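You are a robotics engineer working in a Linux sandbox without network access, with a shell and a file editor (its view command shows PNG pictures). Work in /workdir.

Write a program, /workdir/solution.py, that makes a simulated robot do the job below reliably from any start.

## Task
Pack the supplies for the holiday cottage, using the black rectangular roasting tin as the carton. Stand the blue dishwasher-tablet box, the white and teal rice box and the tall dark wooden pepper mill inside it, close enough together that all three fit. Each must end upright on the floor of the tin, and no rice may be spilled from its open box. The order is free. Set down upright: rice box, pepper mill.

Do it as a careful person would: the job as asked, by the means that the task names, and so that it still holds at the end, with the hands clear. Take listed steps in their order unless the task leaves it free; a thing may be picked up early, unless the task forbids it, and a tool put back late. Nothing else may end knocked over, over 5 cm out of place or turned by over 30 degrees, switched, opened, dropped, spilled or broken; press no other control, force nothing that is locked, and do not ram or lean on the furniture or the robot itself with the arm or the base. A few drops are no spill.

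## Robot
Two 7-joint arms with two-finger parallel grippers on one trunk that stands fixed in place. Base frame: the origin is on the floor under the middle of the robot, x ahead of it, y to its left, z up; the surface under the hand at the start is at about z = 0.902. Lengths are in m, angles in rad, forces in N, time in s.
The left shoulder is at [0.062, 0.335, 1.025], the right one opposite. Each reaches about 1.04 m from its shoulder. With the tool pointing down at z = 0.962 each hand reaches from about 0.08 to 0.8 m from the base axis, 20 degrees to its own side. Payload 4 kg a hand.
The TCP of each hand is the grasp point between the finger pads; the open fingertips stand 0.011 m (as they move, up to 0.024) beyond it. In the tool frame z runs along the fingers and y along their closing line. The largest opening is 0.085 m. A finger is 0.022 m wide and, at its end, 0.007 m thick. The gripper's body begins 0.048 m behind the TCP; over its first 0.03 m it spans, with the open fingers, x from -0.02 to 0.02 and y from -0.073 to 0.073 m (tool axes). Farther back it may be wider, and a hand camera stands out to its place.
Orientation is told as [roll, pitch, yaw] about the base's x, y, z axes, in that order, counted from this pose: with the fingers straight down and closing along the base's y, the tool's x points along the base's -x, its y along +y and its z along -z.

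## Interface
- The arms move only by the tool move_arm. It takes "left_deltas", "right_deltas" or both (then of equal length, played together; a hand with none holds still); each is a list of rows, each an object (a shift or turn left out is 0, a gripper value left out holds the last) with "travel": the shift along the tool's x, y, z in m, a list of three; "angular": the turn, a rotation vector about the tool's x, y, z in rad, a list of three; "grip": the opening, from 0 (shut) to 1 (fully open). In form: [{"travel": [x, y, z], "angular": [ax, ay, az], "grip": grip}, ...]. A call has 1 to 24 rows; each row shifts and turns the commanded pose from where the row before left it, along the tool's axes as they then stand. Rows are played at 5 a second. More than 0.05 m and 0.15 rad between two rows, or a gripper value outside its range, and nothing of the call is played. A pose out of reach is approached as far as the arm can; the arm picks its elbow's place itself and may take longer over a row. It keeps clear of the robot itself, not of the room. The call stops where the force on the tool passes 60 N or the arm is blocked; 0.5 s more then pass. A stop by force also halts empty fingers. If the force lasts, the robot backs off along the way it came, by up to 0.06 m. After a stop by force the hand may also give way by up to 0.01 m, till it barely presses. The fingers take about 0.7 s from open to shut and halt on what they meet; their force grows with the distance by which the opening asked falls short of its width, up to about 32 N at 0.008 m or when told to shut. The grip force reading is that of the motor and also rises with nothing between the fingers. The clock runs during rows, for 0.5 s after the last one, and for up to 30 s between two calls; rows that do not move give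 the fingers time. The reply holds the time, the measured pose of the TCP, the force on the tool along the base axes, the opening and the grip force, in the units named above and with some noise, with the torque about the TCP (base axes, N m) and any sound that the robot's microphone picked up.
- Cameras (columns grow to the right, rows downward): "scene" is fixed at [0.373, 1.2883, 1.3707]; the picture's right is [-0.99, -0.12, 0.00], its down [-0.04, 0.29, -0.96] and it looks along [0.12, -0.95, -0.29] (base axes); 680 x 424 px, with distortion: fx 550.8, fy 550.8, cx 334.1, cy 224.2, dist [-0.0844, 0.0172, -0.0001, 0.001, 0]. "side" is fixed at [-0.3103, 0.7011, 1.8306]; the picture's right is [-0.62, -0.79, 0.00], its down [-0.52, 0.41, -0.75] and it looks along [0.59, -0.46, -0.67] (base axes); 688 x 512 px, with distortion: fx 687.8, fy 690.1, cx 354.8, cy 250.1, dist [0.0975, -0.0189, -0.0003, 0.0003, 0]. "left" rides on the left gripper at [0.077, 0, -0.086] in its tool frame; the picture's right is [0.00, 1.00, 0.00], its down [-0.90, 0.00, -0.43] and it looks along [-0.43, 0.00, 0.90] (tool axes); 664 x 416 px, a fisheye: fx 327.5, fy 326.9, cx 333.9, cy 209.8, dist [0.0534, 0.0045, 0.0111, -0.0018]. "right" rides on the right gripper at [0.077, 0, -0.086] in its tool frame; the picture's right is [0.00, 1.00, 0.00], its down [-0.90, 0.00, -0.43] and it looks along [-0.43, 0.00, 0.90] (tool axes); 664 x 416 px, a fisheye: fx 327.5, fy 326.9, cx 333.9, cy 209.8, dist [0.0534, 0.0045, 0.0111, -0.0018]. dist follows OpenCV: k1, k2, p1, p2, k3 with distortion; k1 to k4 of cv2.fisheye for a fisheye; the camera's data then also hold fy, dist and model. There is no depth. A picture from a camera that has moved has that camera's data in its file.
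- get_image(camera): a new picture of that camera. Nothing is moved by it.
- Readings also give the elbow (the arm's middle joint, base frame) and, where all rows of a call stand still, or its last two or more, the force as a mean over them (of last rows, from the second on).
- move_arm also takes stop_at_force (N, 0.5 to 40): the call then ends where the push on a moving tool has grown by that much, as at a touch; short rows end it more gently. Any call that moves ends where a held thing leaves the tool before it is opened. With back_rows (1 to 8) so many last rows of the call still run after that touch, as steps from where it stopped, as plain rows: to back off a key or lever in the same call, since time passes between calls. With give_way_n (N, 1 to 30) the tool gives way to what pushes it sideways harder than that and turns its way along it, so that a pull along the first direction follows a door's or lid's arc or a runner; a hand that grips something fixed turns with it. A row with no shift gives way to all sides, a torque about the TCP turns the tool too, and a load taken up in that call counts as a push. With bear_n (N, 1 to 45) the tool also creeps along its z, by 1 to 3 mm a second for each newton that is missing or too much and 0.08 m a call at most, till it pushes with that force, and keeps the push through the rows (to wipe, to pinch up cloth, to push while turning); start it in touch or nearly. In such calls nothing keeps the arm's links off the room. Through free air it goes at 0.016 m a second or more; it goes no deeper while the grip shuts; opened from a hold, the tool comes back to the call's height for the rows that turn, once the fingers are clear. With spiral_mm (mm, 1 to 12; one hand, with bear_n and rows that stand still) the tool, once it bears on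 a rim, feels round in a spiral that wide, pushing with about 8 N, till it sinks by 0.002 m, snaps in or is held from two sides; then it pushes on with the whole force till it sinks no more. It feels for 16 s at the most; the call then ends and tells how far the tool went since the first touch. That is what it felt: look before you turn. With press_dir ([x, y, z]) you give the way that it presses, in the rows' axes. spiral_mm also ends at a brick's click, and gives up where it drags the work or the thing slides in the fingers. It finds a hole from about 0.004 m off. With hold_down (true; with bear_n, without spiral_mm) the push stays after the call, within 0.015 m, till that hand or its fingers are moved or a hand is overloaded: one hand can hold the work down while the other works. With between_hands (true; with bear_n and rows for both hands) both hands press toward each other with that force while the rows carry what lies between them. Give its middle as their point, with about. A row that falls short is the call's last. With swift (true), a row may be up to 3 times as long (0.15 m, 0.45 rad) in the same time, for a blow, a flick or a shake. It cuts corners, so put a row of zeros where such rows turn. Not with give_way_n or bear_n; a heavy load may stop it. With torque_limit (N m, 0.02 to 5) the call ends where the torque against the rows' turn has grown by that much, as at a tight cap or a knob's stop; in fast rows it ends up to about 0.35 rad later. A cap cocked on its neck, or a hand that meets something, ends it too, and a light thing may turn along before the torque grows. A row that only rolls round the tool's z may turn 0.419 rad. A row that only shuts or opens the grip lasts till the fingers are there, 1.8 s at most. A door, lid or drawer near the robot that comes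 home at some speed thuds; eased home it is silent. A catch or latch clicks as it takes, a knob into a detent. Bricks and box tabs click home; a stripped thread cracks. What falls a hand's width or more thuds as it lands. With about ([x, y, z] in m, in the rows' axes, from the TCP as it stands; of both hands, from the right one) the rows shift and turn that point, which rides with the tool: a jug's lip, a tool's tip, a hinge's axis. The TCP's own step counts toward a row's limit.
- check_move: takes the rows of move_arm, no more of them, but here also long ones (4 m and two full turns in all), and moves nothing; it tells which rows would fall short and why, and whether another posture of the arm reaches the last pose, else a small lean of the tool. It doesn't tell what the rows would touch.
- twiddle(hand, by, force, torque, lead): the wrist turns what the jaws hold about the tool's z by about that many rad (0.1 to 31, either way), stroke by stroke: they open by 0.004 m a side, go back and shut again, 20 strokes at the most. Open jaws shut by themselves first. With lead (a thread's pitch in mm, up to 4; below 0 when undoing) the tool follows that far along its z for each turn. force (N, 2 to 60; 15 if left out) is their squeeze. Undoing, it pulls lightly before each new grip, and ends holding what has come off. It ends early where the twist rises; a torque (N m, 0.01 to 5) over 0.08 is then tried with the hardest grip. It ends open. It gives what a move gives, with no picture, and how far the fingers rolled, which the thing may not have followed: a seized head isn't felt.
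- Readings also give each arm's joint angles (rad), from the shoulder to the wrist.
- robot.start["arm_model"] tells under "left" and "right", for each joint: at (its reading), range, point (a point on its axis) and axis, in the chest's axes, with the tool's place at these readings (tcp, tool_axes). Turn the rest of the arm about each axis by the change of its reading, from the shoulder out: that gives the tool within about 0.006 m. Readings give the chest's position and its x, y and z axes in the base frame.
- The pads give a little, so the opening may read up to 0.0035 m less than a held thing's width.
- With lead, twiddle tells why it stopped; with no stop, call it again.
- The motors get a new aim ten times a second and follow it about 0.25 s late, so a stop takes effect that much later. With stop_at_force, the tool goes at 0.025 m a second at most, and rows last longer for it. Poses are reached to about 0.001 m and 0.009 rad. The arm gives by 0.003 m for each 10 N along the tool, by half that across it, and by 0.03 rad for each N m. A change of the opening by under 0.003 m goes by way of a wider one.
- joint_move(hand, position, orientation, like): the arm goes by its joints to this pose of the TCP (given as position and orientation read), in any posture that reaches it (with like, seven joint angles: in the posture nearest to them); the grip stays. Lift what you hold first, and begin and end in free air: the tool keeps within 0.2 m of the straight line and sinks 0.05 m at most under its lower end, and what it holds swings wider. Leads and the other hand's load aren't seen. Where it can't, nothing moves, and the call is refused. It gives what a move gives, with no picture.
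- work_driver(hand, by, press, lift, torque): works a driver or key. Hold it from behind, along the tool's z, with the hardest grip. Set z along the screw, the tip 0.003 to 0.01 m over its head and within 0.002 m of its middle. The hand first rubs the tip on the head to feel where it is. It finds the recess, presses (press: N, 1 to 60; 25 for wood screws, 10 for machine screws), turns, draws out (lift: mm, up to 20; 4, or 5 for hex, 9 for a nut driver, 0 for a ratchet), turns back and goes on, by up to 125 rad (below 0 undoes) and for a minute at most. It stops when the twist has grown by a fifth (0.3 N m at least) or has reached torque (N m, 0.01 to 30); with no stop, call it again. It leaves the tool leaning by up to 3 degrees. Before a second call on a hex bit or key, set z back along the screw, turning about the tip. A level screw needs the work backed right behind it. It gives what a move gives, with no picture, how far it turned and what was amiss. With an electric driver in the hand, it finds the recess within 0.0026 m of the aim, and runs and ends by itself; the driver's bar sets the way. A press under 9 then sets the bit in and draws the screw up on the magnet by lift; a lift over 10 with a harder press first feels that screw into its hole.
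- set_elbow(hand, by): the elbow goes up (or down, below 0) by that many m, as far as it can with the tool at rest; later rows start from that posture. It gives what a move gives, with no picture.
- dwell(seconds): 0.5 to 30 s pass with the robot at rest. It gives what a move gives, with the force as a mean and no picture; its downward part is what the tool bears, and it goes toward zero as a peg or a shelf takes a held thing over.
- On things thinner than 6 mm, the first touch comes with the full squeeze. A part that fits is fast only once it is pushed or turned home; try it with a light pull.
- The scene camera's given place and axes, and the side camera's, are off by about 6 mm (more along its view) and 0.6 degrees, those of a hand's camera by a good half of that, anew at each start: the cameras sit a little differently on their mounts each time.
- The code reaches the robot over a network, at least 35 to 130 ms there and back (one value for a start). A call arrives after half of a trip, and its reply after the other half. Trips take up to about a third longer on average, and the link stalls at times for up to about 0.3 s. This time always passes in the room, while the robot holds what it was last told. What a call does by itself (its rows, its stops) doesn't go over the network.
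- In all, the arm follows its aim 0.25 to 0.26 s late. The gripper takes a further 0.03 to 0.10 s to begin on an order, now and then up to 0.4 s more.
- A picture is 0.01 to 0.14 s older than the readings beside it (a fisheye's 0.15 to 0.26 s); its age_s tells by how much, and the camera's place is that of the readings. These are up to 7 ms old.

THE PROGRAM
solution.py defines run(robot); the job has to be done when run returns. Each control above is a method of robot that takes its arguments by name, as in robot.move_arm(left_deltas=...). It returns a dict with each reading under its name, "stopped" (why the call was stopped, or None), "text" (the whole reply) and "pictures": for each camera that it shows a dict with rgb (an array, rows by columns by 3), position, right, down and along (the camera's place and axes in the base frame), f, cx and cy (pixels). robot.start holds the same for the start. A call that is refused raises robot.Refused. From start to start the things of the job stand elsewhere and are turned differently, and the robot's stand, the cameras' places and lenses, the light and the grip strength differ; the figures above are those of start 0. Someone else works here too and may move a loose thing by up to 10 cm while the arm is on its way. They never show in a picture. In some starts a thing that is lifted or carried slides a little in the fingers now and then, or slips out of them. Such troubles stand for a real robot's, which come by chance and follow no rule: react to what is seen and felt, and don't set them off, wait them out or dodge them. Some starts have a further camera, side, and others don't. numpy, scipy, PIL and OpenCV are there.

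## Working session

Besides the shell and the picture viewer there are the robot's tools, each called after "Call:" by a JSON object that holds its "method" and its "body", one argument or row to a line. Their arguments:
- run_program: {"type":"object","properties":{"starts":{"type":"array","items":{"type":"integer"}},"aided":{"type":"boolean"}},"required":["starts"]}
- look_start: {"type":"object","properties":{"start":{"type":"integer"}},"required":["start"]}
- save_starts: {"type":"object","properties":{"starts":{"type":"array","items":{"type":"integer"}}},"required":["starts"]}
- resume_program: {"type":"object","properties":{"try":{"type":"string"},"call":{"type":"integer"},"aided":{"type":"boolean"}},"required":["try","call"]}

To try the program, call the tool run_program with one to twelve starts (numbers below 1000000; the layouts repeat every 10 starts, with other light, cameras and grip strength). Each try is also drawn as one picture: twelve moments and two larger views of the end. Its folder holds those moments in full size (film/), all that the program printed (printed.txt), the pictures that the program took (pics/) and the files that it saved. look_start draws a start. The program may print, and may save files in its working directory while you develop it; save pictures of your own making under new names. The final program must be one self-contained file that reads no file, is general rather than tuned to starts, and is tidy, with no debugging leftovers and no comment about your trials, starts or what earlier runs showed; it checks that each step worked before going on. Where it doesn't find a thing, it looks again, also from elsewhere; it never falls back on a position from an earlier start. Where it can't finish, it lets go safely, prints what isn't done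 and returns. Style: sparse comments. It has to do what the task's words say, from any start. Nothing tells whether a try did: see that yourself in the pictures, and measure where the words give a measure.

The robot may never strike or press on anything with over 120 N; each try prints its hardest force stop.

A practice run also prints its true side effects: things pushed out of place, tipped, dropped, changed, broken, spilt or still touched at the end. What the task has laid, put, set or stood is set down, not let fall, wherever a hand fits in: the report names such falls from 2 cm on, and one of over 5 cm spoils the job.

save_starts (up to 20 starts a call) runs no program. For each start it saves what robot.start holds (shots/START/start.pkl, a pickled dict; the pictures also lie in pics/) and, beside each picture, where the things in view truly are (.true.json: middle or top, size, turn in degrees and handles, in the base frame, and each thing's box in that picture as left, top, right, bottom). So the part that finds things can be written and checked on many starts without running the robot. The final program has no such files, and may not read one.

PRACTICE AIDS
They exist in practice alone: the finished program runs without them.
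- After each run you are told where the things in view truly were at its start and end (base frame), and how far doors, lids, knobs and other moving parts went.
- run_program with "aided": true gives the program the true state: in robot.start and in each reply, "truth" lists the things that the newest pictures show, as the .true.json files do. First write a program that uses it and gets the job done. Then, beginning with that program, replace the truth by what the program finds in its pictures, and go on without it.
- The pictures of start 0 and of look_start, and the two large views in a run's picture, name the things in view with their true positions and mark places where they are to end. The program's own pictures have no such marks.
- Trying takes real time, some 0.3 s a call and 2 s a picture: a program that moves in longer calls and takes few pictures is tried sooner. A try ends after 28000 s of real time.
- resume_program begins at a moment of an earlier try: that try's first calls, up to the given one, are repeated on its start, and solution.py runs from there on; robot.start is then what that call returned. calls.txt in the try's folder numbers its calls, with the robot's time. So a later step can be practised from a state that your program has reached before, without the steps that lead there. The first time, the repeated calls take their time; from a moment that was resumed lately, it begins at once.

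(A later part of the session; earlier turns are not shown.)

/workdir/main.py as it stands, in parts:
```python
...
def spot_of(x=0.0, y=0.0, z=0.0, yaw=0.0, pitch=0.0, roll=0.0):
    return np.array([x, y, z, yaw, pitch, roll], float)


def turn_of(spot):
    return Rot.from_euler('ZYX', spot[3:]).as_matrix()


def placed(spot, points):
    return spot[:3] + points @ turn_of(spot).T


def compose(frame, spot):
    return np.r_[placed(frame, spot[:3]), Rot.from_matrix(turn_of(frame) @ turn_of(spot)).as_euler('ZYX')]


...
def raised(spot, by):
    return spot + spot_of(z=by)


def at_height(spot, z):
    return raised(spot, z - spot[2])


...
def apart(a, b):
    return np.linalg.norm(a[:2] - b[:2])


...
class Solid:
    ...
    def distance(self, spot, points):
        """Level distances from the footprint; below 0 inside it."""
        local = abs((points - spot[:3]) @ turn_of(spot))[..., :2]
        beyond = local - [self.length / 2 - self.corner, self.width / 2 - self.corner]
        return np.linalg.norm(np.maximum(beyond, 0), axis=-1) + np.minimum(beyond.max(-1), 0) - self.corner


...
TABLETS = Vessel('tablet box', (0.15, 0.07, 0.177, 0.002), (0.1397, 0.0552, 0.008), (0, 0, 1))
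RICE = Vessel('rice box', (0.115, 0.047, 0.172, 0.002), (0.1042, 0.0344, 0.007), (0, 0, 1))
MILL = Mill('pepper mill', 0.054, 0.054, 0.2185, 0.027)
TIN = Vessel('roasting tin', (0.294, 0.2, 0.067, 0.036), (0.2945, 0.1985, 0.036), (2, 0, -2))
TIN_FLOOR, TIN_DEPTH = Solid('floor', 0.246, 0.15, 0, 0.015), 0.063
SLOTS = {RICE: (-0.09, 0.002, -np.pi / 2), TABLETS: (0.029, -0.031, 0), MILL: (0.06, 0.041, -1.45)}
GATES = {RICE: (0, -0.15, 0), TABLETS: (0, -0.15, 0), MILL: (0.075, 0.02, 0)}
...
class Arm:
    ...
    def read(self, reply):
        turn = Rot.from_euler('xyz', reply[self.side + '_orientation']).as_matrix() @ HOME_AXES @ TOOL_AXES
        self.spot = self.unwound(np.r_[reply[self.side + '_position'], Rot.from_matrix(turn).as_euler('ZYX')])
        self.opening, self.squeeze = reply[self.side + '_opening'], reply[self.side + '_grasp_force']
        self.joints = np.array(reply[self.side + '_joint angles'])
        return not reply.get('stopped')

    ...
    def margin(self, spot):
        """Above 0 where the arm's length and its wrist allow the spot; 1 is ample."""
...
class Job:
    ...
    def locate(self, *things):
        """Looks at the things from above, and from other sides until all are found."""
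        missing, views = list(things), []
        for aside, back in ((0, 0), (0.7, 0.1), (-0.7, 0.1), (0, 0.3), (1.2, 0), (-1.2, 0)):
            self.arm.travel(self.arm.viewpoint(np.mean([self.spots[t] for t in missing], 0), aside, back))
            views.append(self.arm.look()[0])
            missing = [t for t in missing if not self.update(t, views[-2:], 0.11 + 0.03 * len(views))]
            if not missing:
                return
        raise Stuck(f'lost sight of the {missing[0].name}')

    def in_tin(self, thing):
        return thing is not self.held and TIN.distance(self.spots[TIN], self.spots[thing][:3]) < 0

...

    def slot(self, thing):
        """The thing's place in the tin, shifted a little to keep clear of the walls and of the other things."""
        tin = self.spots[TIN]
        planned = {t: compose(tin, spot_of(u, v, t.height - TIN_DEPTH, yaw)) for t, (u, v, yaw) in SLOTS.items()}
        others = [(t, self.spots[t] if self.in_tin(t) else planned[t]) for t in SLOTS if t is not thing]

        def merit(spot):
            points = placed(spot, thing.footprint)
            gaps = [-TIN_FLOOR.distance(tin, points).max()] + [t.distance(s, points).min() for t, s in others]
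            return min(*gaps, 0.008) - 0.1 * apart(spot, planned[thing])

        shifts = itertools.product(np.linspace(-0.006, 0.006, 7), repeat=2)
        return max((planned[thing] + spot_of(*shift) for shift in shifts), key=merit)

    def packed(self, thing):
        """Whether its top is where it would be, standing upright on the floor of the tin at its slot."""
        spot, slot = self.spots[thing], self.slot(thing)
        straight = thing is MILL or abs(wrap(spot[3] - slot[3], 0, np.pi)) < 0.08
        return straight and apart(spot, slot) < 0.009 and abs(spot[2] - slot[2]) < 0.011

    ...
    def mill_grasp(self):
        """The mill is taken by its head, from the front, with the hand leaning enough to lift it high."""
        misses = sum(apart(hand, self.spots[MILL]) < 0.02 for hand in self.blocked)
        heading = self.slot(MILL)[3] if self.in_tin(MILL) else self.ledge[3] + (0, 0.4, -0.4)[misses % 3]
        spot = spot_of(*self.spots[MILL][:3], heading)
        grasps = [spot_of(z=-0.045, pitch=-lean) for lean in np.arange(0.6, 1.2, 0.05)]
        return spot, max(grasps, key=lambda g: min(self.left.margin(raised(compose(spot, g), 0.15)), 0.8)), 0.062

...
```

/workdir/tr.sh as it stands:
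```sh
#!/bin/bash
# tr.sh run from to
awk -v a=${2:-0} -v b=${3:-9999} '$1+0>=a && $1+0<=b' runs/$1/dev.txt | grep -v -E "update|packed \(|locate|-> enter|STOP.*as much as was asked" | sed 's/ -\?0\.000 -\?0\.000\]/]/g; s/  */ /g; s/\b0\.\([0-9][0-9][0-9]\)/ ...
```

Call:
{"method": "run_program", "body": {
  "starts": [3,7,32,65],
  "aided": true
}}

```text
start 3: the program ran to its end; ended at 378 s after 181 calls; force stops 0; side effects: none; picture: runs/012_start3/film.png
truly, at the start (base frame, m): dishwasher tablet box middle [0.601, -0.28, 0.992], turned -112.0 degrees; roasting tin top [0.48, 0.39, 0.908], turned 0.0 degrees; fragrant rice box middle [0.49, -0.327, 0.99], turned -90.0 degrees; pepper mill middle [0.822, 0.431, 0.981], turned -90.0 degrees; dishwasher tablet middle [0.619, -0.236, 0.928], turned -112.0 degrees; dishwasher tablet middle [0.607, -0.266, 0.928], turned -112.0 degrees; dishwasher tablet middle [0.595, -0.296, 0.928], turned -112.0 degrees; roasting tin middle [0.48, 0.39, 0.936], turned 0.0 degrees; sink plug middle [0.525, -0.08, 0.751], turned -90.0 degrees; tap spout middle [0.764, -0.159, 1.16], turned to -0.0 degrees (shut 0.0, open 40.0); tap lever middle [0.781, -0.141, 1.01], turned to 0.0 degrees (shut 0.0, open 30.0); tap heat collar middle [0.781, -0.172, 0.975], turned to 0.0 degrees (shut 0.0, open 70.0)
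truly, at the end (base frame, m): dishwasher tablet box middle [0.506, 0.361, 0.995], turned 0.0 degrees; roasting tin top [0.48, 0.39, 0.908], turned 0.0 degrees; fragrant rice box middle [0.392, 0.393, 0.993], turned -90.0 degrees; pepper mill middle [0.541, 0.433, 0.985], turned -173.0 degrees; pepper mill head middle [0.541, 0.433, 1.091], turned to -0.0 degrees (shut 0.0, open 360.0); dishwasher tablet middle [0.458, 0.362, 0.932], turned 0.0 degrees; dishwasher tablet middle [0.49, 0.361, 0.932], turned 0.0 degrees; dishwasher tablet middle [0.522, 0.362, 0.932], turned 0.0 degrees; roasting tin middle [0.48, 0.39, 0.936], turned 0.0 degrees; dishwasher tablet middle [0.554, 0.361, 0.932], turned 0.0 degrees; washing-up liquid cap middle [0.735, 0.515, 1.12], turned -55.0 degrees; small whisk middle [0.751, 0.332, 1.004], turned -69.0 degrees; tap spout middle [0.764, -0.159, 1.16], turned to -0.0 degrees (shut 0.0, open 40.0); soap dispenser pump middle [0.64, 0.58, 1.062], slid to -0.0 (shut 0.0, open 0.013); table spoon middle [0.751, 0.343, 0.99], turned 129.0 degrees; cup shelf middle [0.679, -0.468, 0.965], turned to -0.0 degrees (shut 85.0, open 0.0)
truly, parts that move: tap spout turns from 0 (shut) to 40 (open) degrees: -0 at the start, -0 to -0 on the way, -0 at the end; tap lever turns from 0 (shut) to 30 (open) degrees: 0 at the start, 0 to 0 on the way, 0 at the end; tap heat collar turns from 0 (shut) to 70 (open) degrees: 0 at the start, 0 to 0 on the way, 0 at the end; soap dispenser pump slides from 0 (shut) to 13 (open) mm: -0 at the start, -0 to -0 on the way, -0 at the end; cup shelf turns from 85 (shut) to 0 (open) degrees: -0 at the start, -0 to -0 on the way, -0 at the end; dish rack wing turns from 72 (shut) to 0 (open) degrees: -0 at the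 start, -0 to -0 on the way, -0 at the end; spray bottle trigger turns from 0 (shut) to 20 (open) degrees: -0 at the start, -0 to -0 on the way, -0 at the end; pepper mill head turns from 0 (shut) to 360 (open) degrees: -0 at the start, -0 to -0 on the way, -0 at the end
All three stand in the tin. looks 56 t 377.8 picks 5 short 0 swings 9 moved 0

start 7: the program ran to its end; ended at 827 s after 424 calls; force stops 0; side effects: none; picture: runs/012_start7/film.png
truly, at the start (base frame, m): dishwasher tablet box middle [0.647, -0.3, 0.992], turned 0.0 degrees; roasting tin top [0.444, 0.413, 0.908], turned 9.0 degrees; fragrant rice box middle [0.49, -0.277, 0.99], turned -90.0 degrees; pepper mill middle [0.822, 0.481, 0.981], turned -90.0 degrees; roasting tin middle [0.444, 0.413, 0.936], turned 9.0 degrees; teaspoon middle [0.5, 0.585, 0.911], turned 5.0 degrees; table spoon middle [0.751, 0.393, 0.99], turned 129.0 degrees; mug middle [0.47, 0.67, 0.951], turned 110.0 degrees; soap dispenser pump middle [0.64, 0.63, 1.062], slid to -0.0 (shut 0.0, open 0.013); small whisk middle [0.751, 0.382, 1.004], turned -69.0 degrees; washing-up liquid cap middle [0.735, 0.565, 1.12], turned -55.0 degrees; sink plug middle [0.525, -0.03, 0.751], turned -90.0 degrees; tap spout middle [0.764, -0.11, 1.16], turned to -0.0 degrees (shut 0.0, open 40.0); soap dispenser middle [0.64, 0.62, 0.972], turned -90.0 degrees; bowl scraper middle [0.776, 0.368, 0.997], turned -64.0 degrees; fork middle [0.766, 0.418, 0.984], turned -38.0 degrees
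truly, at the end (base frame, m): dishwasher tablet box middle [0.48, 0.388, 0.995], turned -171.0 degrees; roasting tin top [0.444, 0.413, 0.908], turned 9.0 degrees; fragrant rice box middle [0.353, 0.4, 0.993], turned -81.0 degrees; pepper mill middle [0.493, 0.462, 0.985], turned -166.0 degrees; pepper mill head middle [0.493, 0.462, 1.091], turned to 0.0 degrees (shut 0.0, open 360.0); dishwasher tablet middle [0.433, 0.381, 0.932], turned -171.0 degrees; dishwasher tablet middle [0.464, 0.386, 0.932], turned -171.0 degrees; dishwasher tablet middle [0.496, 0.391, 0.932], turned -171.0 degrees; dishwasher tablet middle [0.527, 0.396, 0.932], turned -171.0 degrees; roasting tin middle [0.444, 0.413, 0.936], turned 9.0 degrees; small whisk middle [0.751, 0.382, 1.004], turned -69.0 degrees; table spoon middle [0.751, 0.393, 0.99], turned 129.0 degrees; cup shelf middle [0.664, -0.429, 0.965], turned to 0.1 degrees (shut 85.0, open 0.0); dish rack wing middle [0.669, -0.562, 1.04], turned to -0.0 degrees (shut 72.0, open 0.0); washing-up liquid cap middle [0.735, 0.565, 1.12], turned -55.0 degrees; tap spout middle [0.764, -0.11, 1.16], turned to -0.0 degrees (shut 0.0, open 40.0)
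truly, parts that move: soap dispenser pump slides from 0 (shut) to 13 (open) mm: -0 at the start, -0 to -0 on the way, -0 at the end; tap spout turns from 0 (shut) to 40 (open) degrees: -0 at the start, -0 to -0 on the way, -0 at the end; tap lever turns from 0 (shut) to 30 (open) degrees: 0 at the start, 0 to 0 on the way, 0 at the end; pepper mill head turns from 0 (shut) to 360 (open) degrees: -0 at the start, -0 to -0 on the way, 0 at the end; dish rack wing turns from 72 (shut) to 0 (open) degrees: -0 at the start, -0 to -0 on the way, -0 at the end; cup shelf turns from 85 (shut) to 0 (open) degrees: -0 at the start, -0 to 0.1 on the way, 0.1 at the end; spray bottle trigger turns from 0 (shut) to 20 (open) degrees: -0 at the start, -0 to -0 on the way, -0 at the end; tap heat collar turns from 0 (shut) to 70 (open) degrees: 0 at the start, 0 to 0 on the way, 0 at the end
All three stand in the tin. looks 120 t 827.4 picks 16 short 0 swings 24 moved 0

start 32: the program ran to its end; ended at 385 s after 183 calls; force stops 0; side effects: none; picture: runs/012_start32/film.png
truly, at the start (base frame, m): dishwasher tablet box middle [0.642, -0.328, 0.992], turned -142.0 degrees; roasting tin top [0.48, 0.39, 0.908], turned 0.0 degrees; fragrant rice box middle [0.501, -0.344, 0.99], turned -81.0 degrees; pepper mill middle [0.822, 0.431, 0.981], turned -90.0 degrees; roasting tin middle [0.48, 0.39, 0.936], turned 0.0 degrees; table spoon middle [0.751, 0.343, 0.99], turned 129.0 degrees; small whisk middle [0.751, 0.332, 1.004], turned -69.0 degrees; tap spout middle [0.764, -0.159, 1.16], turned to -0.0 degrees (shut 0.0, open 40.0); teaspoon middle [0.5, 0.535, 0.911], turned 5.0 degrees; soap dispenser pump middle [0.64, 0.58, 1.062], slid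 to -0.0 (shut 0.0, open 0.013); mug middle [0.47, 0.62, 0.951], turned 110.0 degrees; bowl scraper middle [0.776, 0.318, 0.997], turned -64.0 degrees; washing-up liquid cap middle [0.735, 0.515, 1.12], turned -55.0 degrees
truly, at the end (base frame, m): dishwasher tablet box middle [0.508, 0.36, 0.995], turned 0.0 degrees; roasting tin top [0.48, 0.39, 0.908], turned 0.0 degrees; fragrant rice box middle [0.39, 0.392, 0.993], turned -90.0 degrees; pepper mill middle [0.539, 0.429, 0.985], turned -173.0 degrees; pepper mill head middle [0.539, 0.429, 1.091], turned to -0.1 degrees (shut 0.0, open 360.0); dishwasher tablet middle [0.46, 0.359, 0.932], turned 0.0 degrees; dishwasher tablet middle [0.492, 0.359, 0.932], turned 0.0 degrees; dishwasher tablet middle [0.524, 0.359, 0.932], turned 0.0 degrees; roasting tin middle [0.48, 0.39, 0.936], turned 0.0 degrees; dishwasher tablet middle [0.557, 0.359, 0.932], turned 0.0 degrees; washing-up liquid cap middle [0.735, 0.515, 1.12], turned -55.0 degrees; small whisk middle [0.751, 0.332, 1.004], turned -69.0 degrees; tap spout middle [0.764, -0.159, 1.16], turned to -0.0 degrees (shut 0.0, open 40.0); soap dispenser pump middle [0.64, 0.58, 1.062], slid to -0.0 (shut 0.0, open 0.013); table spoon middle [0.751, 0.343, 0.99], turned 129.0 degrees; cup shelf middle [0.678, -0.469, 0.965], turned to 0.0 degrees (shut 85.0, open 0.0)
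truly, parts that move: tap spout turns from 0 (shut) to 40 (open) degrees: -0 at the start, -0 to -0 on the way, -0 at the end; soap dispenser pump slides from 0 (shut) to 13 (open) mm: -0 at the start, -0 to -0 on the way, -0 at the end; pepper mill head turns from 0 (shut) to 360 (open) degrees: -0 at the start, -0.2 to 0.1 on the way, -0.1 at the end; cup shelf turns from 85 (shut) to 0 (open) degrees: -0 at the start, -0 to -0 on the way, 0 at the end; spray bottle trigger turns from 0 (shut) to 20 (open) degrees: -0 at the start, -0 to -0 on the way, -0 at the end; dish rack wing turns from 72 (shut) to 0 (open) degrees: -0 at the start, -0 to -0 on the way, -0 at the end; tap lever turns from 0 (shut) to 30 (open) degrees: 0 at the start, 0 to 0 on the way, 0 at the end; tap heat collar turns from 0 (shut) to 70 (open) degrees: 0 at the start, 0 to 0 on the way, 0 at the end
All three stand in the tin. looks 57 t 384.6 picks 5 short 0 swings 9 moved 0

start 65: the program ran to its end; ended at 392 s after 185 calls; force stops 0; side effects: none; picture: runs/012_start65/film.png
truly, at the start (base frame, m): dishwasher tablet box middle [0.56, -0.233, 0.991], turned -13.0 degrees; roasting tin top [0.43, 0.39, 0.908], turned 0.0 degrees; fragrant rice box middle [0.506, -0.355, 0.99], turned 1.0 degrees; pepper mill middle [0.772, 0.431, 0.981], turned -90.0 degrees; roasting tin middle [0.43, 0.39, 0.936], turned 0.0 degrees; tap spout middle [0.714, -0.16, 1.16], turned to -0.0 degrees (shut 0.0, open 40.0); sink plug middle [0.475, -0.08, 0.751], turned -90.0 degrees; tap lever middle [0.731, -0.141, 1.01], turned to 0.0 degrees (shut 0.0, open 30.0); soap dispenser pump middle [0.59, 0.58, 1.062], slid to -0.0 (shut 0.0, open 0.013); table spoon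 middle [0.701, 0.343, 0.99], turned 129.0 degrees; small whisk middle [0.701, 0.332, 1.004], turned -69.0 degrees; tap heat collar middle [0.731, -0.172, 0.975], turned to 0.0 degrees (shut 0.0, open 70.0); teaspoon middle [0.45, 0.535, 0.911], turned 5.0 degrees; mug middle [0.42, 0.62, 0.951], turned 110.0 degrees; washing-up liquid cap middle [0.685, 0.515, 1.12], turned -55.0 degrees; bowl scraper middle [0.726, 0.318, 0.997], turned -64.0 degrees
truly, at the end (base frame, m): dishwasher tablet box middle [0.458, 0.36, 0.995], turned 0.0 degrees; roasting tin top [0.43, 0.39, 0.908], turned 0.0 degrees; fragrant rice box middle [0.343, 0.393, 0.993], turned 90.0 degrees; pepper mill middle [0.491, 0.437, 0.985], turned -173.0 degrees; pepper mill head middle [0.491, 0.437, 1.091], turned to 0.0 degrees (shut 0.0, open 360.0); tap spout middle [0.714, -0.16, 1.16], turned to -0.0 degrees (shut 0.0, open 40.0); small whisk middle [0.701, 0.332, 1.004], turned -69.0 degrees; washing-up liquid cap middle [0.685, 0.515, 1.12], turned -55.0 degrees; dishwasher tablet middle [0.442, 0.36, 0.932], turned 0.0 degrees; dishwasher tablet middle [0.474, 0.36, 0.932], turned 0.0 degrees; dishwasher tablet middle [0.41, 0.359, 0.932], turned 0.0 degrees; table spoon middle [0.701, 0.343, 0.99], turned 129.0 degrees; dishwasher tablet middle [0.506, 0.36, 0.932], turned 0.0 degrees; roasting tin middle [0.43, 0.39, 0.936], turned 0.0 degrees; soap dispenser pump middle [0.59, 0.58, 1.062], slid to -0.0 (shut 0.0, open 0.013); bowl scraper middle [0.726, 0.318, 0.997], turned -64.0 degrees
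truly, parts that move: tap spout turns from 0 (shut) to 40 (open) degrees: -0 at the start, -0 to -0 on the way, -0 at the end; tap lever turns from 0 (shut) to 30 (open) degrees: 0 at the start, 0 to 0 on the way, 0 at the end; soap dispenser pump slides from 0 (shut) to 13 (open) mm: -0 at the start, -0 to -0 on the way, -0 at the end; tap heat collar turns from 0 (shut) to 70 (open) degrees: 0 at the start, 0 to 0 on the way, 0 at the end; pepper mill head turns from 0 (shut) to 360 (open) degrees: -0 at the start, -0 to -0 on the way, 0 at the end; cup shelf turns from 85 (shut) to 0 (open) degrees: -0 at the start, -0 to -0 on the way, -0 at the end; spray bottle trigger turns from 0 (shut) to 20 (open) degrees: -0 at the start, -0 to -0 on the way, -0 at the end; dish rack wing turns from 72 (shut) to 0 (open) degrees: -0 at the start, -0 to -0 on the way, -0 at the end
All three stand in the tin. looks 56 t 391.8 picks 5 short 0 swings 11 moved 0
```

```bash
cd /workdir; grep -E "pick \(|-> pick|carry |let_go|STOP.*left the|has_moved True|packed True|enter \(" runs/012_start7/dev.txt | sed 's/  */ /g; s/ -\?0\.000 -\?0\.000\]/]/g; s/\b0\.\([0-9][0-9][0-9]\)/.\1/g' | cut -c1-130 | grep -v "let_go"
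```

```text
 82.0 pick (rice box, [.490 -.275 1.075 1.567], [.000 .000 -.032 .000 -.200 .000], .062) 
 101.7 -> pick True
 104.0 carry slide [.062 .000 -.075 .000]
 107.2 carry slide [.041 .000 .195 .000]
 111.6 carry slide [.048 .000 -.024 .000]
 139.4 pick (rice box, [.395 -.021 1.084 4.711], [.000 .000 -.032 .000 -.200 .000], .062) 
 158.3 -> pick True
 160.2 carry slide [.260 .000 .435 .000]
 163.6 carry slide [.524 .000 .143 .000]
 163.6 enter (rice box, [.395 .150 1.083 4.712], [.355 .401 1.079 -1.410]) 
 165.9 carry slide [-.119 .000 .608 .000]
 168.7 carry slide [.111 .000 .376 .000]
 171.8 carry slide [.226 .000 4.637 .000]
 188.8 -> packed True
 193.1 pick (tablet box, [.649 -.300 1.081 .004], [.000 .000 -.032 .000 -.200 .000], .085) 
 210.7 -> pick True
 212.9 carry slide [-.027 .000 -.097 .000]
 218.1 carry slide [-.306 .000 -.460 .000]
 222.7 carry slide [-.495 .000 -.968 .000]
 250.8 pick (tablet box, [.397 -.018 1.089 4.718], [.000 .000 -.032 .000 -.200 .000], .085) 
 269.4 -> pick True
 273.2 carry slide [.838 .000 20.632 .000]
 290.3 pick (tablet box, [.398 -.017 1.089 -1.564], [.000 .000 -.032 .000 -.200 .000], .085) 
 308.7 -> pick True
 312.4 carry slide [.265 .000 20.253 .000]
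 329.6 pick (tablet box, [.398 -.016 1.089 -1.561], [.000 .000 -.032 .000 -.200 .000], .085) 
 347.7 -> pick True
 349.5 carry slide [-.215 .000 .579 .000]
 352.9 carry slide [.032 .000 .150 .000]
 352.9 enter (tablet box, [.395 .150 1.088 -1.571], [.477 .388 1.083 .160]) 
 355.2 carry slide [-.191 .000 -.042 .000]
 360.0 carry slide [-.048 .000 6.580 .000]
 363.2 carry slide [.015 .000 7.169 .000]
 378.4 -> packed True
 384.1 pick (pepper mill, [.821 .482 1.122 .000], [.000 .000 -.045 .000 -.750 .000], .062) 
 400.6 -> pick True
 402.5 carry slide [-.194 .000 1.140 .000]
 402.5 enter (pepper mill, [.821 .482 1.122 -.000], [.503 .464 1.125 -1.289]) 
 405.7 carry slide [-1.303 .000 1.354 .000]
 411.6 carry slide [-1.101 .000 4.151 .000]
 414.3 carry slide [-1.436 .000 4.078 .000]
 449.0 pick (pepper mill, [.502 .468 1.124 -1.288], [.000 .000 -.045 .000 -.600 .000], .062) 
 466.4 -> pick True
 468.9 carry slide [-.024 .000 16.841 .000]
 493.8 pick (pepper mill, [.501 .469 1.125 -1.288], [.000 .000 -.045 .000 -.600 .000], .062) 
 511.2 -> pick True
 513.1 carry slide [-.035 .000 1.095 .000]
 515.0 carry slide [-.533 .000 .209 .000]
 534.6 pick (pepper mill, [.491 .464 1.124 -1.290], [.000 .000 -.045 .000 -.600 .000], .062) 
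 555.9 -> pick False
 567.9 pick (pepper mill, [.492 .464 1.123 -1.290], [.000 .000 -.045 .000 -.600 .000], .062) 
 587.7 -> pick True
 589.6 carry slide [.133 .000 -.118 .000]
 591.6 carry slide [.175 .000 -.136 .000]
 618.4 pick (pepper mill, [.503 .465 1.123 -1.289], [.000 .000 -.045 .000 -.600 .000], .062) 
 637.0 -> pick False
 656.6 pick (pepper mill, [.503 .465 1.123 -1.289], [.000 .000 -.045 .000 -.600 .000], .062) 
 674.0 -> pick True
 675.9 carry slide [.335 .000 .411 .000]
 677.8 carry slide [-.069 .000 .768 .000]
 691.0 pick (pepper mill, [.491 .465 1.122 -1.289], [.000 .000 -.045 .000 -.600 .000], .062) 
 709.9 -> pick True
 711.8 carry slide [.000 .000 .000 .000]
 713.7 carry slide [.225 .000 14.553 .000]
 738.9 pick (pepper mill, [.505 .467 1.125 -1.288], [.000 .000 -.045 .000 -.600 .000], .062) 
 756.4 -> pick True
 758.3 carry slide [1.011 .000 14.783 .000]
 783.4 pick (pepper mill, [.505 .467 1.126 -1.289], [.000 .000 -.045 .000 -.600 .000], .062) 
 800.6 -> pick True
 802.5 carry slide [.098 .000 .247 .000]
 804.4 carry slide [.038 .000 1.241 .000]
 824.2 -> packed True
 824.2 -> packed True
 824.2 -> packed True
 824.2 -> packed True
 827.4 -> packed True
 827.4 -> packed True
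 827.4 -> packed True
```

View /workdir/runs/012_start7/film.png

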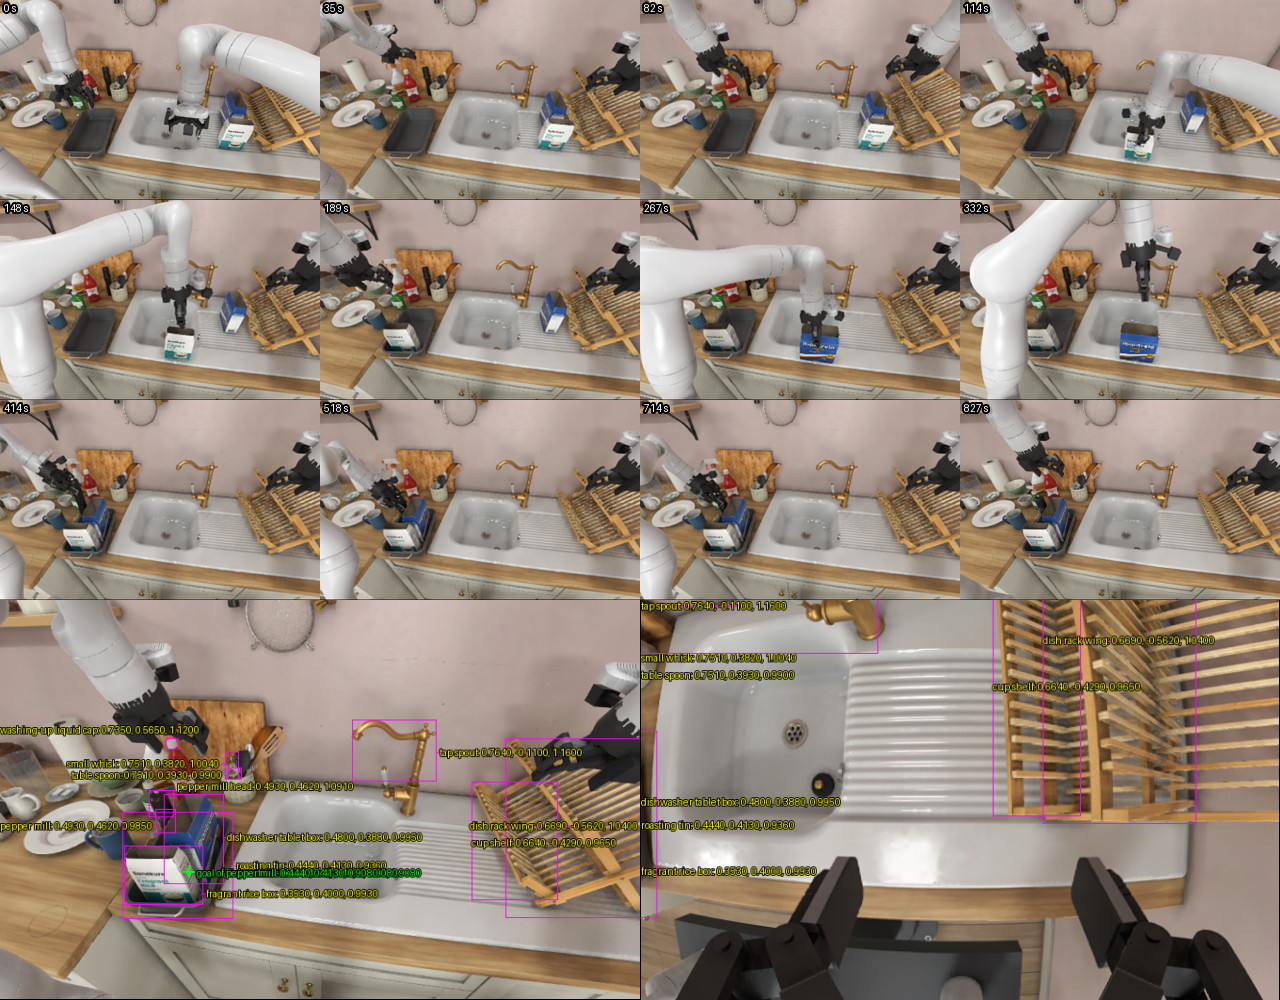

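```bash
cd /workdir; ./tr.sh 012_start7 414 450 | cut -c1-150; ./tr.sh 012_start7 534 556 | cut -c1-170;  ./tr.sh 012_start7 630 637.5 | cut -c1-170; ./tr.sh 012_start7 705 720 | cut -c1-170
```

```text
 414.3 TRUTH pepper mill [.501, .466, 1.073] -166.0 1
 414.3 go left [.502 .466 1.172 -1.289 -.749 .000] off m1.7 F[-0.2, -0.1, -2.0] o0.0448 g18.9 J-0.9 0.5 -0.3 1.1 -0.6 1.8 1.8
 414.3 look #64
 414.3 fit pepper mill 0.90 [.502 .465 1.212 -1.291 -.026 .001] ERR u0.9 v-1.4 z-2.2 a0.0 tilt1 [0.78, 0.8, 0.86, 0.9]
 414.3 carry slide [-1.436 .000 4.078 .000]
 414.3 has_moved (tablet box, view) 
 414.3 fit tablet box 1.00 [.478 .388 1.084 .159] ERR u2.0 v-0.4 z-0.4 a0.1 tilt0
 414.3 -> has_moved False
 414.3 lower ([.503 .464 1.125 -1.289]) 
 419.0 TRUTH pepper mill [.501, .466, 1.006] -166.0 1
 419.0 go left [.502 .466 1.102 -1.289 -.749 .000] 3 off [-1.147 -.071 2.229 -2.811 -1 1] m3.3 F[-0.3, 0.7, -2.4] o0.0448 g18.9 J-0.9 0.5 -0.3 1.3 -0.
 421.7 TRUTH pepper mill [.503, .466, .986] -166.0 1
 421.7 STOP stopped in row 11 (left hand): the force on the tool changed by as muc []
 421.7 go left [.502 .466 1.059 -1.289 -.749 .000] 3 off [1.353 .029 24.829 -2.811 -1 -0] m4.3 F[0.2, -0.2, -2.3] o0.0448 g19.0 J-0.9 0.5 -0.3 1.3 -0.
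 421.7 -> lower -.000
 421.7 release () 
 423.0 grip .0550 -> o0.0558 g0.2 F[-0.7, -0.4, -0.5]
 425.8 go left [.503 .466 1.158 -1.292 -.750 -.000] off m2.0 F[-0.4, -0.5, -0.4] o0.0558 g0.1 J-0.9 0.5 -0.3 1.1 -0.6 1.8 1.8
 425.8 let_go () 
 427.7 go left [.502 .466 1.270 -1.292 -.747 .100] off [2.600 -1.200 0 3 .450 -7.967] m0.3 F[-0.2, 0.2, -0.2] o0.0558 g0.1 J-0.9 0.5 -0.3 0.8 -0.6 2.0
 431.5 go left [.404 .407 1.270 .229 -.445 .000] off m5.5 F[-0.9, 0.3, -0.4] o0.0851 g0.1 J-0.9 -0.2 -0.5 1.4 -0.2 1.5 0.2
 434.0 swing J-0.2 -0.2 -0.0 1.4 0.0 1.5 -0.0 None
 435.6 go left [.404 .407 1.270 .229 -.445 .000] off m5.5 F[0.2, -0.4, 0.1] o0.0851 g0.2 J-0.2 -0.2 -0.0 1.4 0.0 1.5 -0.0
 435.6 look #65
 435.6 fit rice box 1.00 [.351 .401 1.074 -1.407] ERR u-1.2 v-1.9 z-6.5 a0.4 tilt0
 435.6 fit tablet box 0.95 [.478 .389 1.081 .161] ERR u1.7 v-1.0 z-3.5 a0.2 tilt0
 435.6 fit pepper mill 1.00 [.502 .468 1.124 -1.292] ERR u-0.1 v1.3 z-1.7 a0.0 tilt0
 435.6 fit roasting tin -1.00 [.445 .414 .970 .162] ERR u0.9 v0.8 z-1.0 a0.3 tilt0
 438.4 go left [.398 .354 1.270 .922 -.545 .000] off m3.4 F[0.1, 0.0, -0.9] o0.0851 g0.1 J-0.2 -0.1 -0.5 1.3 0.5 1.7 -1.1
 439.5 swing J-0.1 -0.1 -0.5 1.4 0.5 1.7 -1.1 None
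 441.0 go left [.398 .354 1.270 .922 -.545 .000] off m3.4 F[0.2, 0.7, 0.3] o0.0851 g0.0 J-0.1 -0.1 -0.5 1.4 0.5 1.7 -1.1
 441.0 look #66
 441.0 fit roasting tin -1.00 [.444 .414 .970 .162] ERR u0.3 v0.9 z-0.9 a0.3 tilt0
 444.7 go left [.377 .448 1.270 -.478 -.545 .000] off m3.4 F[0.0, -0.3, 0.6] o0.0851 g0.1 J0.4 -0.2 0.9 1.4 -0.3 1.6 1.0
 447.5 swing J-0.4 -0.1 0.4 1.4 -0.5 1.7 1.1 None
 449.0 go left [.377 .448 1.270 -.478 -.545 .000] off m3.4 F[-0.1, 0.1, -0.1] o0.0851 g0.1 J-0.4 -0.1 0.4 1.4 -0.5 1.7 1.1
 449.0 look #67
 449.0 fit roasting tin 0.94 [.444 .414 .970 .162] ERR u0.5 v1.0 z-0.8 a0.3 tilt0
 449.0 -> packed False
 449.0 to_tin (pepper mill) 
 449.0 pick (pepper mill, [.502 .468 1.124 -1.288], [.000 .000 -.045 .000 -.600 .000], .062) 
 534.6 go left [.399 .354 1.270 .922 -.545 .000] off m3.4 F[-0.7, 0.9, 0.5] o0.0852 g0.0 J0.1 -0.1 -0.3 1.4 0.5 1.7 -1.2
 534.6 look #79
 534.6 fit roasting tin 0.99 [.444 .414 .970 .160] ERR u-0.1 v1.0 z-0.7 a0.2 tilt0
 534.6 -> packed False
 534.6 to_tin (pepper mill) 
 534.6 pick (pepper mill, [.491 .464 1.124 -1.290], [.000 .000 -.045 .000 -.600 .000], .062) 
 540.0 go left [.483 .493 1.270 -1.290 -.587 .139] off [.188 -2.171 -.700 3.001 .816 -5.378] m0.4 F[0.5, 1.5, -0.1] o0.0852 g0.0 J-0.6 0.4 0.3 0.8 -0.8 2.1 1.8
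 546.6 go left [.483 .493 1.159 -1.290 -.600 .000] 5 off m1.9 F[0.6, 0.0, 0.2] o0.0624 g0.0 J-0.6 0.5 0.3 1.1 -0.7 1.9 2.0
 546.6 look #80
 546.6 fit pepper mill 0.97 [.491 .463 1.124 -1.290] ERR u-0.5 v0.4 z-2.4 a0.0 tilt0
 553.0 go left [.491 .463 1.079 -1.290 -.600 .000] 3 off m4.5 F[-0.3, -0.1, 0.6] o0.0624 g0.0 J-0.5 0.4 0.2 1.4 -0.6 1.6 2.1
 554.4 grip .0350 -> o0.0498 g22.4 F[0.1, 0.6, 0.6]
 554.4 look #81
 554.4 fit pepper mill 0.93 [.491 .464 1.126 -1.288 .011 -.002] ERR u-0.9 v0.9 z-1.4 a0.0 tilt0
 555.9 grip .0620 -> o0.0629 g0.1 F[1.1, -0.9, 0.1]
 555.9 -> pick False
 555.9 let_go () 
 634.2 go left [.503 .464 1.078 -1.289 -.600 -.000] 3 off m4.4 F[0.2, -0.4, 0.3] o0.0623 g0.1 J-0.5 0.5 0.3 1.3 -0.6 1.7 2.1
 635.6 grip .0350 -> o0.0498 g23.2 F[-0.8, 0.6, 0.6]
 635.6 look #92
 635.6 fit pepper mill 0.81 [.502 .464 1.126 -1.285 .012 -.008] ERR u-0.9 v1.2 z-1.5 a0.0 tilt0
 637.0 grip .0620 -> o0.062 g0.0 F[1.1, 0.5, -1.1]
 637.0 -> pick False
 637.0 let_go () 
 708.4 go left [.491 .464 1.078 -1.289 -.600 .000] 3 off m4.5 F[-0.2, 0.1, -0.4] o0.0626 g0.1 J-0.5 0.4 0.2 1.4 -0.6 1.6 2.1
 709.9 grip .0350 -> o0.0446 g19.1 F[0.1, 0.3, 7.0]
 709.9 look #102
 709.9 fit pepper mill 1.00 [.492 .465 1.126 -1.289 .010 -.002] ERR u-0.1 v0.8 z0.2 a0.0 tilt0
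 709.9 -> pick True
 711.8 go left [.491 .464 1.101 -1.289 -.600 .000] off [-.332 -.191 -4.400 8.384 -1 -10] m3.9 F[-0.4, -0.1, -2.1] o0.0448 g18.6 J-0.5 0.4 0.2 1.3 -0.6 1.7 2.1
 711.8 look #103
 711.8 fit pepper mill 0.28 [.494 .452 1.179 -1.286 -.008 -.008] ERR u2.5 v-12.0 z51.9 a0.0 tilt0 [0.13, 0.28, 0.16, 0.1]
 711.8 carry slide [.000 .000 .000 .000]
 713.7 TRUTH pepper mill [.504, .465, .992] -165.0 1
 713.7 go left [.503 .464 1.104 -1.289 -.600 .000] off m3.8 F[0.0, -0.7, -1.4] o0.0448 g18.2 J-0.5 0.5 0.2 1.3 -0.6 1.7 2.0
 713.7 look #104
 713.7 fit pepper mill 0.87 [.502 .465 1.134 -1.295 .016 .005] ERR u-2.5 v0.1 z1.0 a0.0 tilt1 [0.86, 0.87, 0.33, 0.59]
 713.7 carry slide [.225 .000 14.553 .000]
 713.7 let_go () 
 713.7 lower ([.503 .464 1.129 -1.295]) 
 715.6 TRUTH pepper mill [.504, .465, .986] -165.0 1
 715.6 STOP stopped in row 5 (left hand): the force on the tool changed by as much []
 715.6 go left [.503 .464 1.077 -1.295 -.600 .000] 3 off [.608 -.085 20.226 -3.388 3 6] m4.4 F[0.9, 0.1, -2.1] o0.0448 g18.6 J-0.5 0.5 0.2 1.3 -0.6 1.7 2.0
 715.6 -> lower -.005
 715.6 release () 
 716.9 grip .0550 -> o0.0556 g0.1 F[-0.9, -0.3, 0.2]
 719.7 go left [.503 .465 1.172 -1.299 -.597 .006] off m2.0 F[-0.1, -0.5, 0.5] o0.0556 g0.0 J-0.5 0.5 0.2 1.0 -0.7 1.9 1.9
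```

```bash
cd /workdir; grep -h "pick (pepper" runs/00[789]*/dev.txt runs/012*/dev.txt | awk '{print $5,$6,$15}' | sort | uniq -c | sort -k2 | head -40; python - <<'E'
s=open('main.py').read()
def rep(a,b):
    global s
    assert s.count(a)==1,(s.count(a),a)
    s=s.replace(a,b)
a=s.index("    def slot(self"); b=s.index("    def packed(self")
s=s[:a]+'''    def slot(self, thing):
        """The thing's place in the tin, shifted a little to keep clear of the walls and of the other things."""
        tin = self.spots[TIN]
        planned = {t: compose(tin, spot_of(u, v, t.height - TIN_DEPTH, yaw)) for t, (u, v, yaw) in SLOTS.items()}
        others = [(t, self.spots[t] if self.in_tin(t) else planned[t]) for t in SLOTS if t is not thing]

        def merit(spot):
            points = placed(spot, thing.footprint)
            gaps = [-TIN_FLOOR.distance(tin, points).max()] + [t.distance(s, points).min() for t, s in others]
            return min(*gaps, 0.008) - 0.2 * apart(spot, planned[thing])

        shifts = np.array(list(itertools.product(*[np.linspace(-0.006, 0.006, 13)] * 2, [0]))) @ turn_of(tin).T
        return max((planned[thing] + spot_of(*shift) for shift in shifts), key=merit)

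'''+s[b:]
rep("((0, 0), (0.7, 0.1), (-0.7, 0.1), (0, 0.3), (1.2, 0), (-1.2, 0))","((0, 0), (0, 0.2), (0.7, 0.1), (-0.7, 0.1), (1.2, 0), (-1.2, 0), (0, 0.35))")
rep("np.arange(0.6, 1.2, 0.05)]","np.arange(0.75, 1.2, 0.05)]")
open('main.py','w').write(s)
E
python - <<'E'
import sys; sys.path.insert(0,'/workdir')
from t14 import *
j=Job(R)
for dx in (0,.05,.1):
  for dy in (0,.05):
    for tin in (spot_of(.43+dx,.39+dy,.97),spot_of(.394+dx,.363+dy,.97,.16),spot_of(.40+dx,.42+dy,.97,-.16),spot_of(.36+dx,.39+dy,.97,0)):
        j.spots={TIN:tin,RICE:spot_of(),TABLETS:spot_of(),MILL:spot_of(.772+dx,.431+dy,1.122)}; j.ledge=spot_of(.345+dx,0,.912)
        s,g,o=j.mill_grasp(); t0=time.time(); goal=j.slot(MILL); t1=time.time()-t0
        above=at_height(goal,tin[2]+.025+MILL.height); gate=above+spot_of(*turn_of(tin)@GATES[MILL])
        print(dx,dy,tin[[0,1,3]],'lean',round(g[4],2),[round(j.left.margin(compose(x,g)),1) for x in (s,raised(s,.15),gate,above,goal)],round(t1,2))
E
```

```text
      1 [0.491 0.464 -0.600
      1 [0.491 0.465 -0.600
      1 [0.492 0.464 -0.600
      1 [0.500 0.457 -0.600
      1 [0.501 0.469 -0.600
      1 [0.502 0.468 -0.600
      2 [0.503 0.465 -0.600
      2 [0.505 0.467 -0.600
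      2 [0.558 0.413 -1.150
      2 [0.559 0.414 -1.150
      1 [0.559 0.415 -1.150
      2 [0.560 0.415 -1.150
      1 [0.629 0.391 -0.600
      1 [0.771 0.481 -0.650
      1 [0.772 0.432 -0.600
      1 [0.772 0.481 -0.650
      1 [0.772 0.482 -0.650
      1 [0.773 0.431 -0.600
      1 [0.773 0.481 -0.650
      1 [0.820 0.483 -0.750
      1 [0.821 0.432 -0.750
      2 [0.821 0.481 -0.750
      1 [0.821 0.482 -0.750
      2 [0.822 0.431 -0.750
      2 [0.822 0.432 -0.750
      1 [0.823 0.431 -0.750
      1 [0.824 0.433 -0.750
      1 [0.872 0.430 -0.850
      1 [0.872 0.480 -0.900
      1 [0.873 0.482 -0.900
      1 [0.876 0.478 -0.900
0 0 [0.43 0.39 0.  ] lean -0.75 [np.float64(7.7), np.float64(3.4), np.float64(0.4), np.float64(1.3), np.float64(3.4)] 0.08
0 0 [0.394 0.363 0.16 ] lean -0.75 [np.float64(7.7), np.float64(3.4), np.float64(2.2), np.float64(2.6), np.float64(4.5)] 0.08
0 0 [ 0.4   0.42 -0.16] lean -0.75 [np.float64(7.7), np.float64(3.4), np.float64(-1.0), np.float64(-0.1), np.float64(2.1)] 0.08
0 0 [0.36 0.39 0.  ] lean -0.75 [np.float64(7.7), np.float64(3.4), np.float64(0.9), np.float64(1.3), np.float64(3.5)] 0.06
0 0.05 [0.43 0.44 0.  ] lean -0.75 [np.float64(7.2), np.float64(3.0), np.float64(-0.8), np.float64(0.4), np.float64(2.5)] 0.07
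0 0.05 [0.394 0.413 0.16 ] lean -0.75 [np.float64(7.2), np.float64(3.0), np.float64(1.3), np.float64(1.9), np.float64(4.0)] 0.07
0 0.05 [ 0.4   0.47 -0.16] lean -0.75 [np.float64(7.2), np.float64(3.0), np.float64(-2.5), np.float64(-1.0), np.float64(1.2)] 0.06
0 0.05 [0.36 0.44 0.  ] lean -0.75 [np.float64(7.2), np.float64(3.0), np.float64(-0.0), np.float64(0.5), np.float64(2.7)] 0.06
0.05 0 [0.48 0.39 0.  ] lean -0.75 [np.float64(5.5), np.float64(1.5), np.float64(-0.5), np.float64(1.1), np.float64(3.2)] 0.06
0.05 0 [0.444 0.363 0.16 ] lean -0.75 [np.float64(5.5), np.float64(1.5), np.float64(2.0), np.float64(2.8), np.float64(4.8)] 0.08
0.05 0 [ 0.45  0.42 -0.16] lean -0.75 [np.float64(5.5), np.float64(1.5), np.float64(-2.7), np.float64(-0.4), np.float64(1.8)] 0.06
0.05 0 [0.41 0.39 0.  ] lean -0.75 [np.float64(5.5), np.float64(1.5), np.float64(0.6), np.float64(1.3), np.float64(3.5)] 0.06
0.05 0.05 [0.48 0.44 0.  ] lean -0.75 [np.float64(5.0), np.float64(1.1), np.float64(-2.3), np.float64(0.0), np.float64(2.2)] 0.06
0.05 0.05 [0.444 0.413 0.16 ] lean -0.75 [np.float64(5.0), np.float64(1.1), np.float64(1.0), np.float64(1.9), np.float64(4.0)] 0.05
0.05 0.05 [ 0.45  0.47 -0.16] lean -0.75 [np.float64(5.0), np.float64(1.1), np.float64(-3.4), np.float64(-1.6), np.float64(0.8)] 0.06
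0.05 0.05 [0.41 0.44 0.  ] lean -0.75 [np.float64(5.0), np.float64(1.1), np.float64(-0.5), np.float64(0.5), np.float64(2.6)] 0.05
0.1 0 [0.53 0.39 0.  ] lean -0.85 [np.float64(4.7), np.float64(1.0), np.float64(-1.5), np.float64(0.5), np.float64(2.4)] 0.08
0.1 0 [0.494 0.363 0.16 ] lean -0.85 [np.float64(4.7), np.float64(1.0), np.float64(1.6), np.float64(2.6), np.float64(4.4)] 0.06
0.1 0 [ 0.5   0.42 -0.16] lean -0.85 [np.float64(4.7), np.float64(1.0), np.float64(-2.6), np.float64(-1.4), np.float64(0.7)] 0.05
0.1 0 [0.46 0.39 0.  ] lean -0.85 [np.float64(4.7), np.float64(1.0), np.float64(-0.1), np.float64(1.0), np.float64(2.9)] 0.07
0.1 0.05 [0.53 0.44 0.  ] lean -0.9 [np.float64(4.9), np.float64(1.3), np.float64(-2.3), np.float64(-0.8), np.float64(1.2)] 0.06
0.1 0.05 [0.494 0.413 0.16 ] lean -0.9 [np.float64(4.9), np.float64(1.3), np.float64(0.4), np.float64(1.6), np.float64(3.3)] 0.07
0.1 0.05 [ 0.5   0.47 -0.16] lean -0.9 [np.float64(4.9), np.float64(1.3), np.float64(-3.2), np.float64(-3.6), np.float64(-0.7)] 0.06
0.1 0.05 [0.46 0.44 0.  ] lean -0.9 [np.float64(4.9), np.float64(1.3), np.float64(-1.7), np.float64(-0.1), np.float64(1.7)] 0.05
```

```bash
cd /workdir; cat main.py devtail.py > solution.py; python -c "import solution"
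```

```text
(no output)
```

Call:
{"method": "run_program", "body": {
  "starts": [100,101,102,103,104,105,106,107,108,109],
  "aided": true
}}

```text
start 100: the simulator could not run this start; take another

start 101: the simulator could not run this start; take another

start 102: the simulator could not run this start; take another

start 103: the simulator could not run this start; take another

start 104: the simulator could not run this start; take another

start 105: the simulator could not run this start; take another

start 106: the simulator could not run this start; take another

start 107: the simulator could not run this start; take another

start 108: the simulator could not run this start; take another

start 109: the simulator could not run this start; take another
```

```bash
cd /workdir; ls runs | tail -5; df -h . /tmp | cat; du -sh runs; free -g | head -2
```

```text
011_start32
012_start3
012_start32
012_start65
012_start7
Filesystem      Size  Used Avail Use% Mounted on
/dev/vda        252G  3.8G   78G   5% /
/dev/vda        252G  3.8G   78G   5% /
2.3G	runs
               total        used        free      shared  buff/cache   available
Mem:               3           0           3           0           0           3
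```

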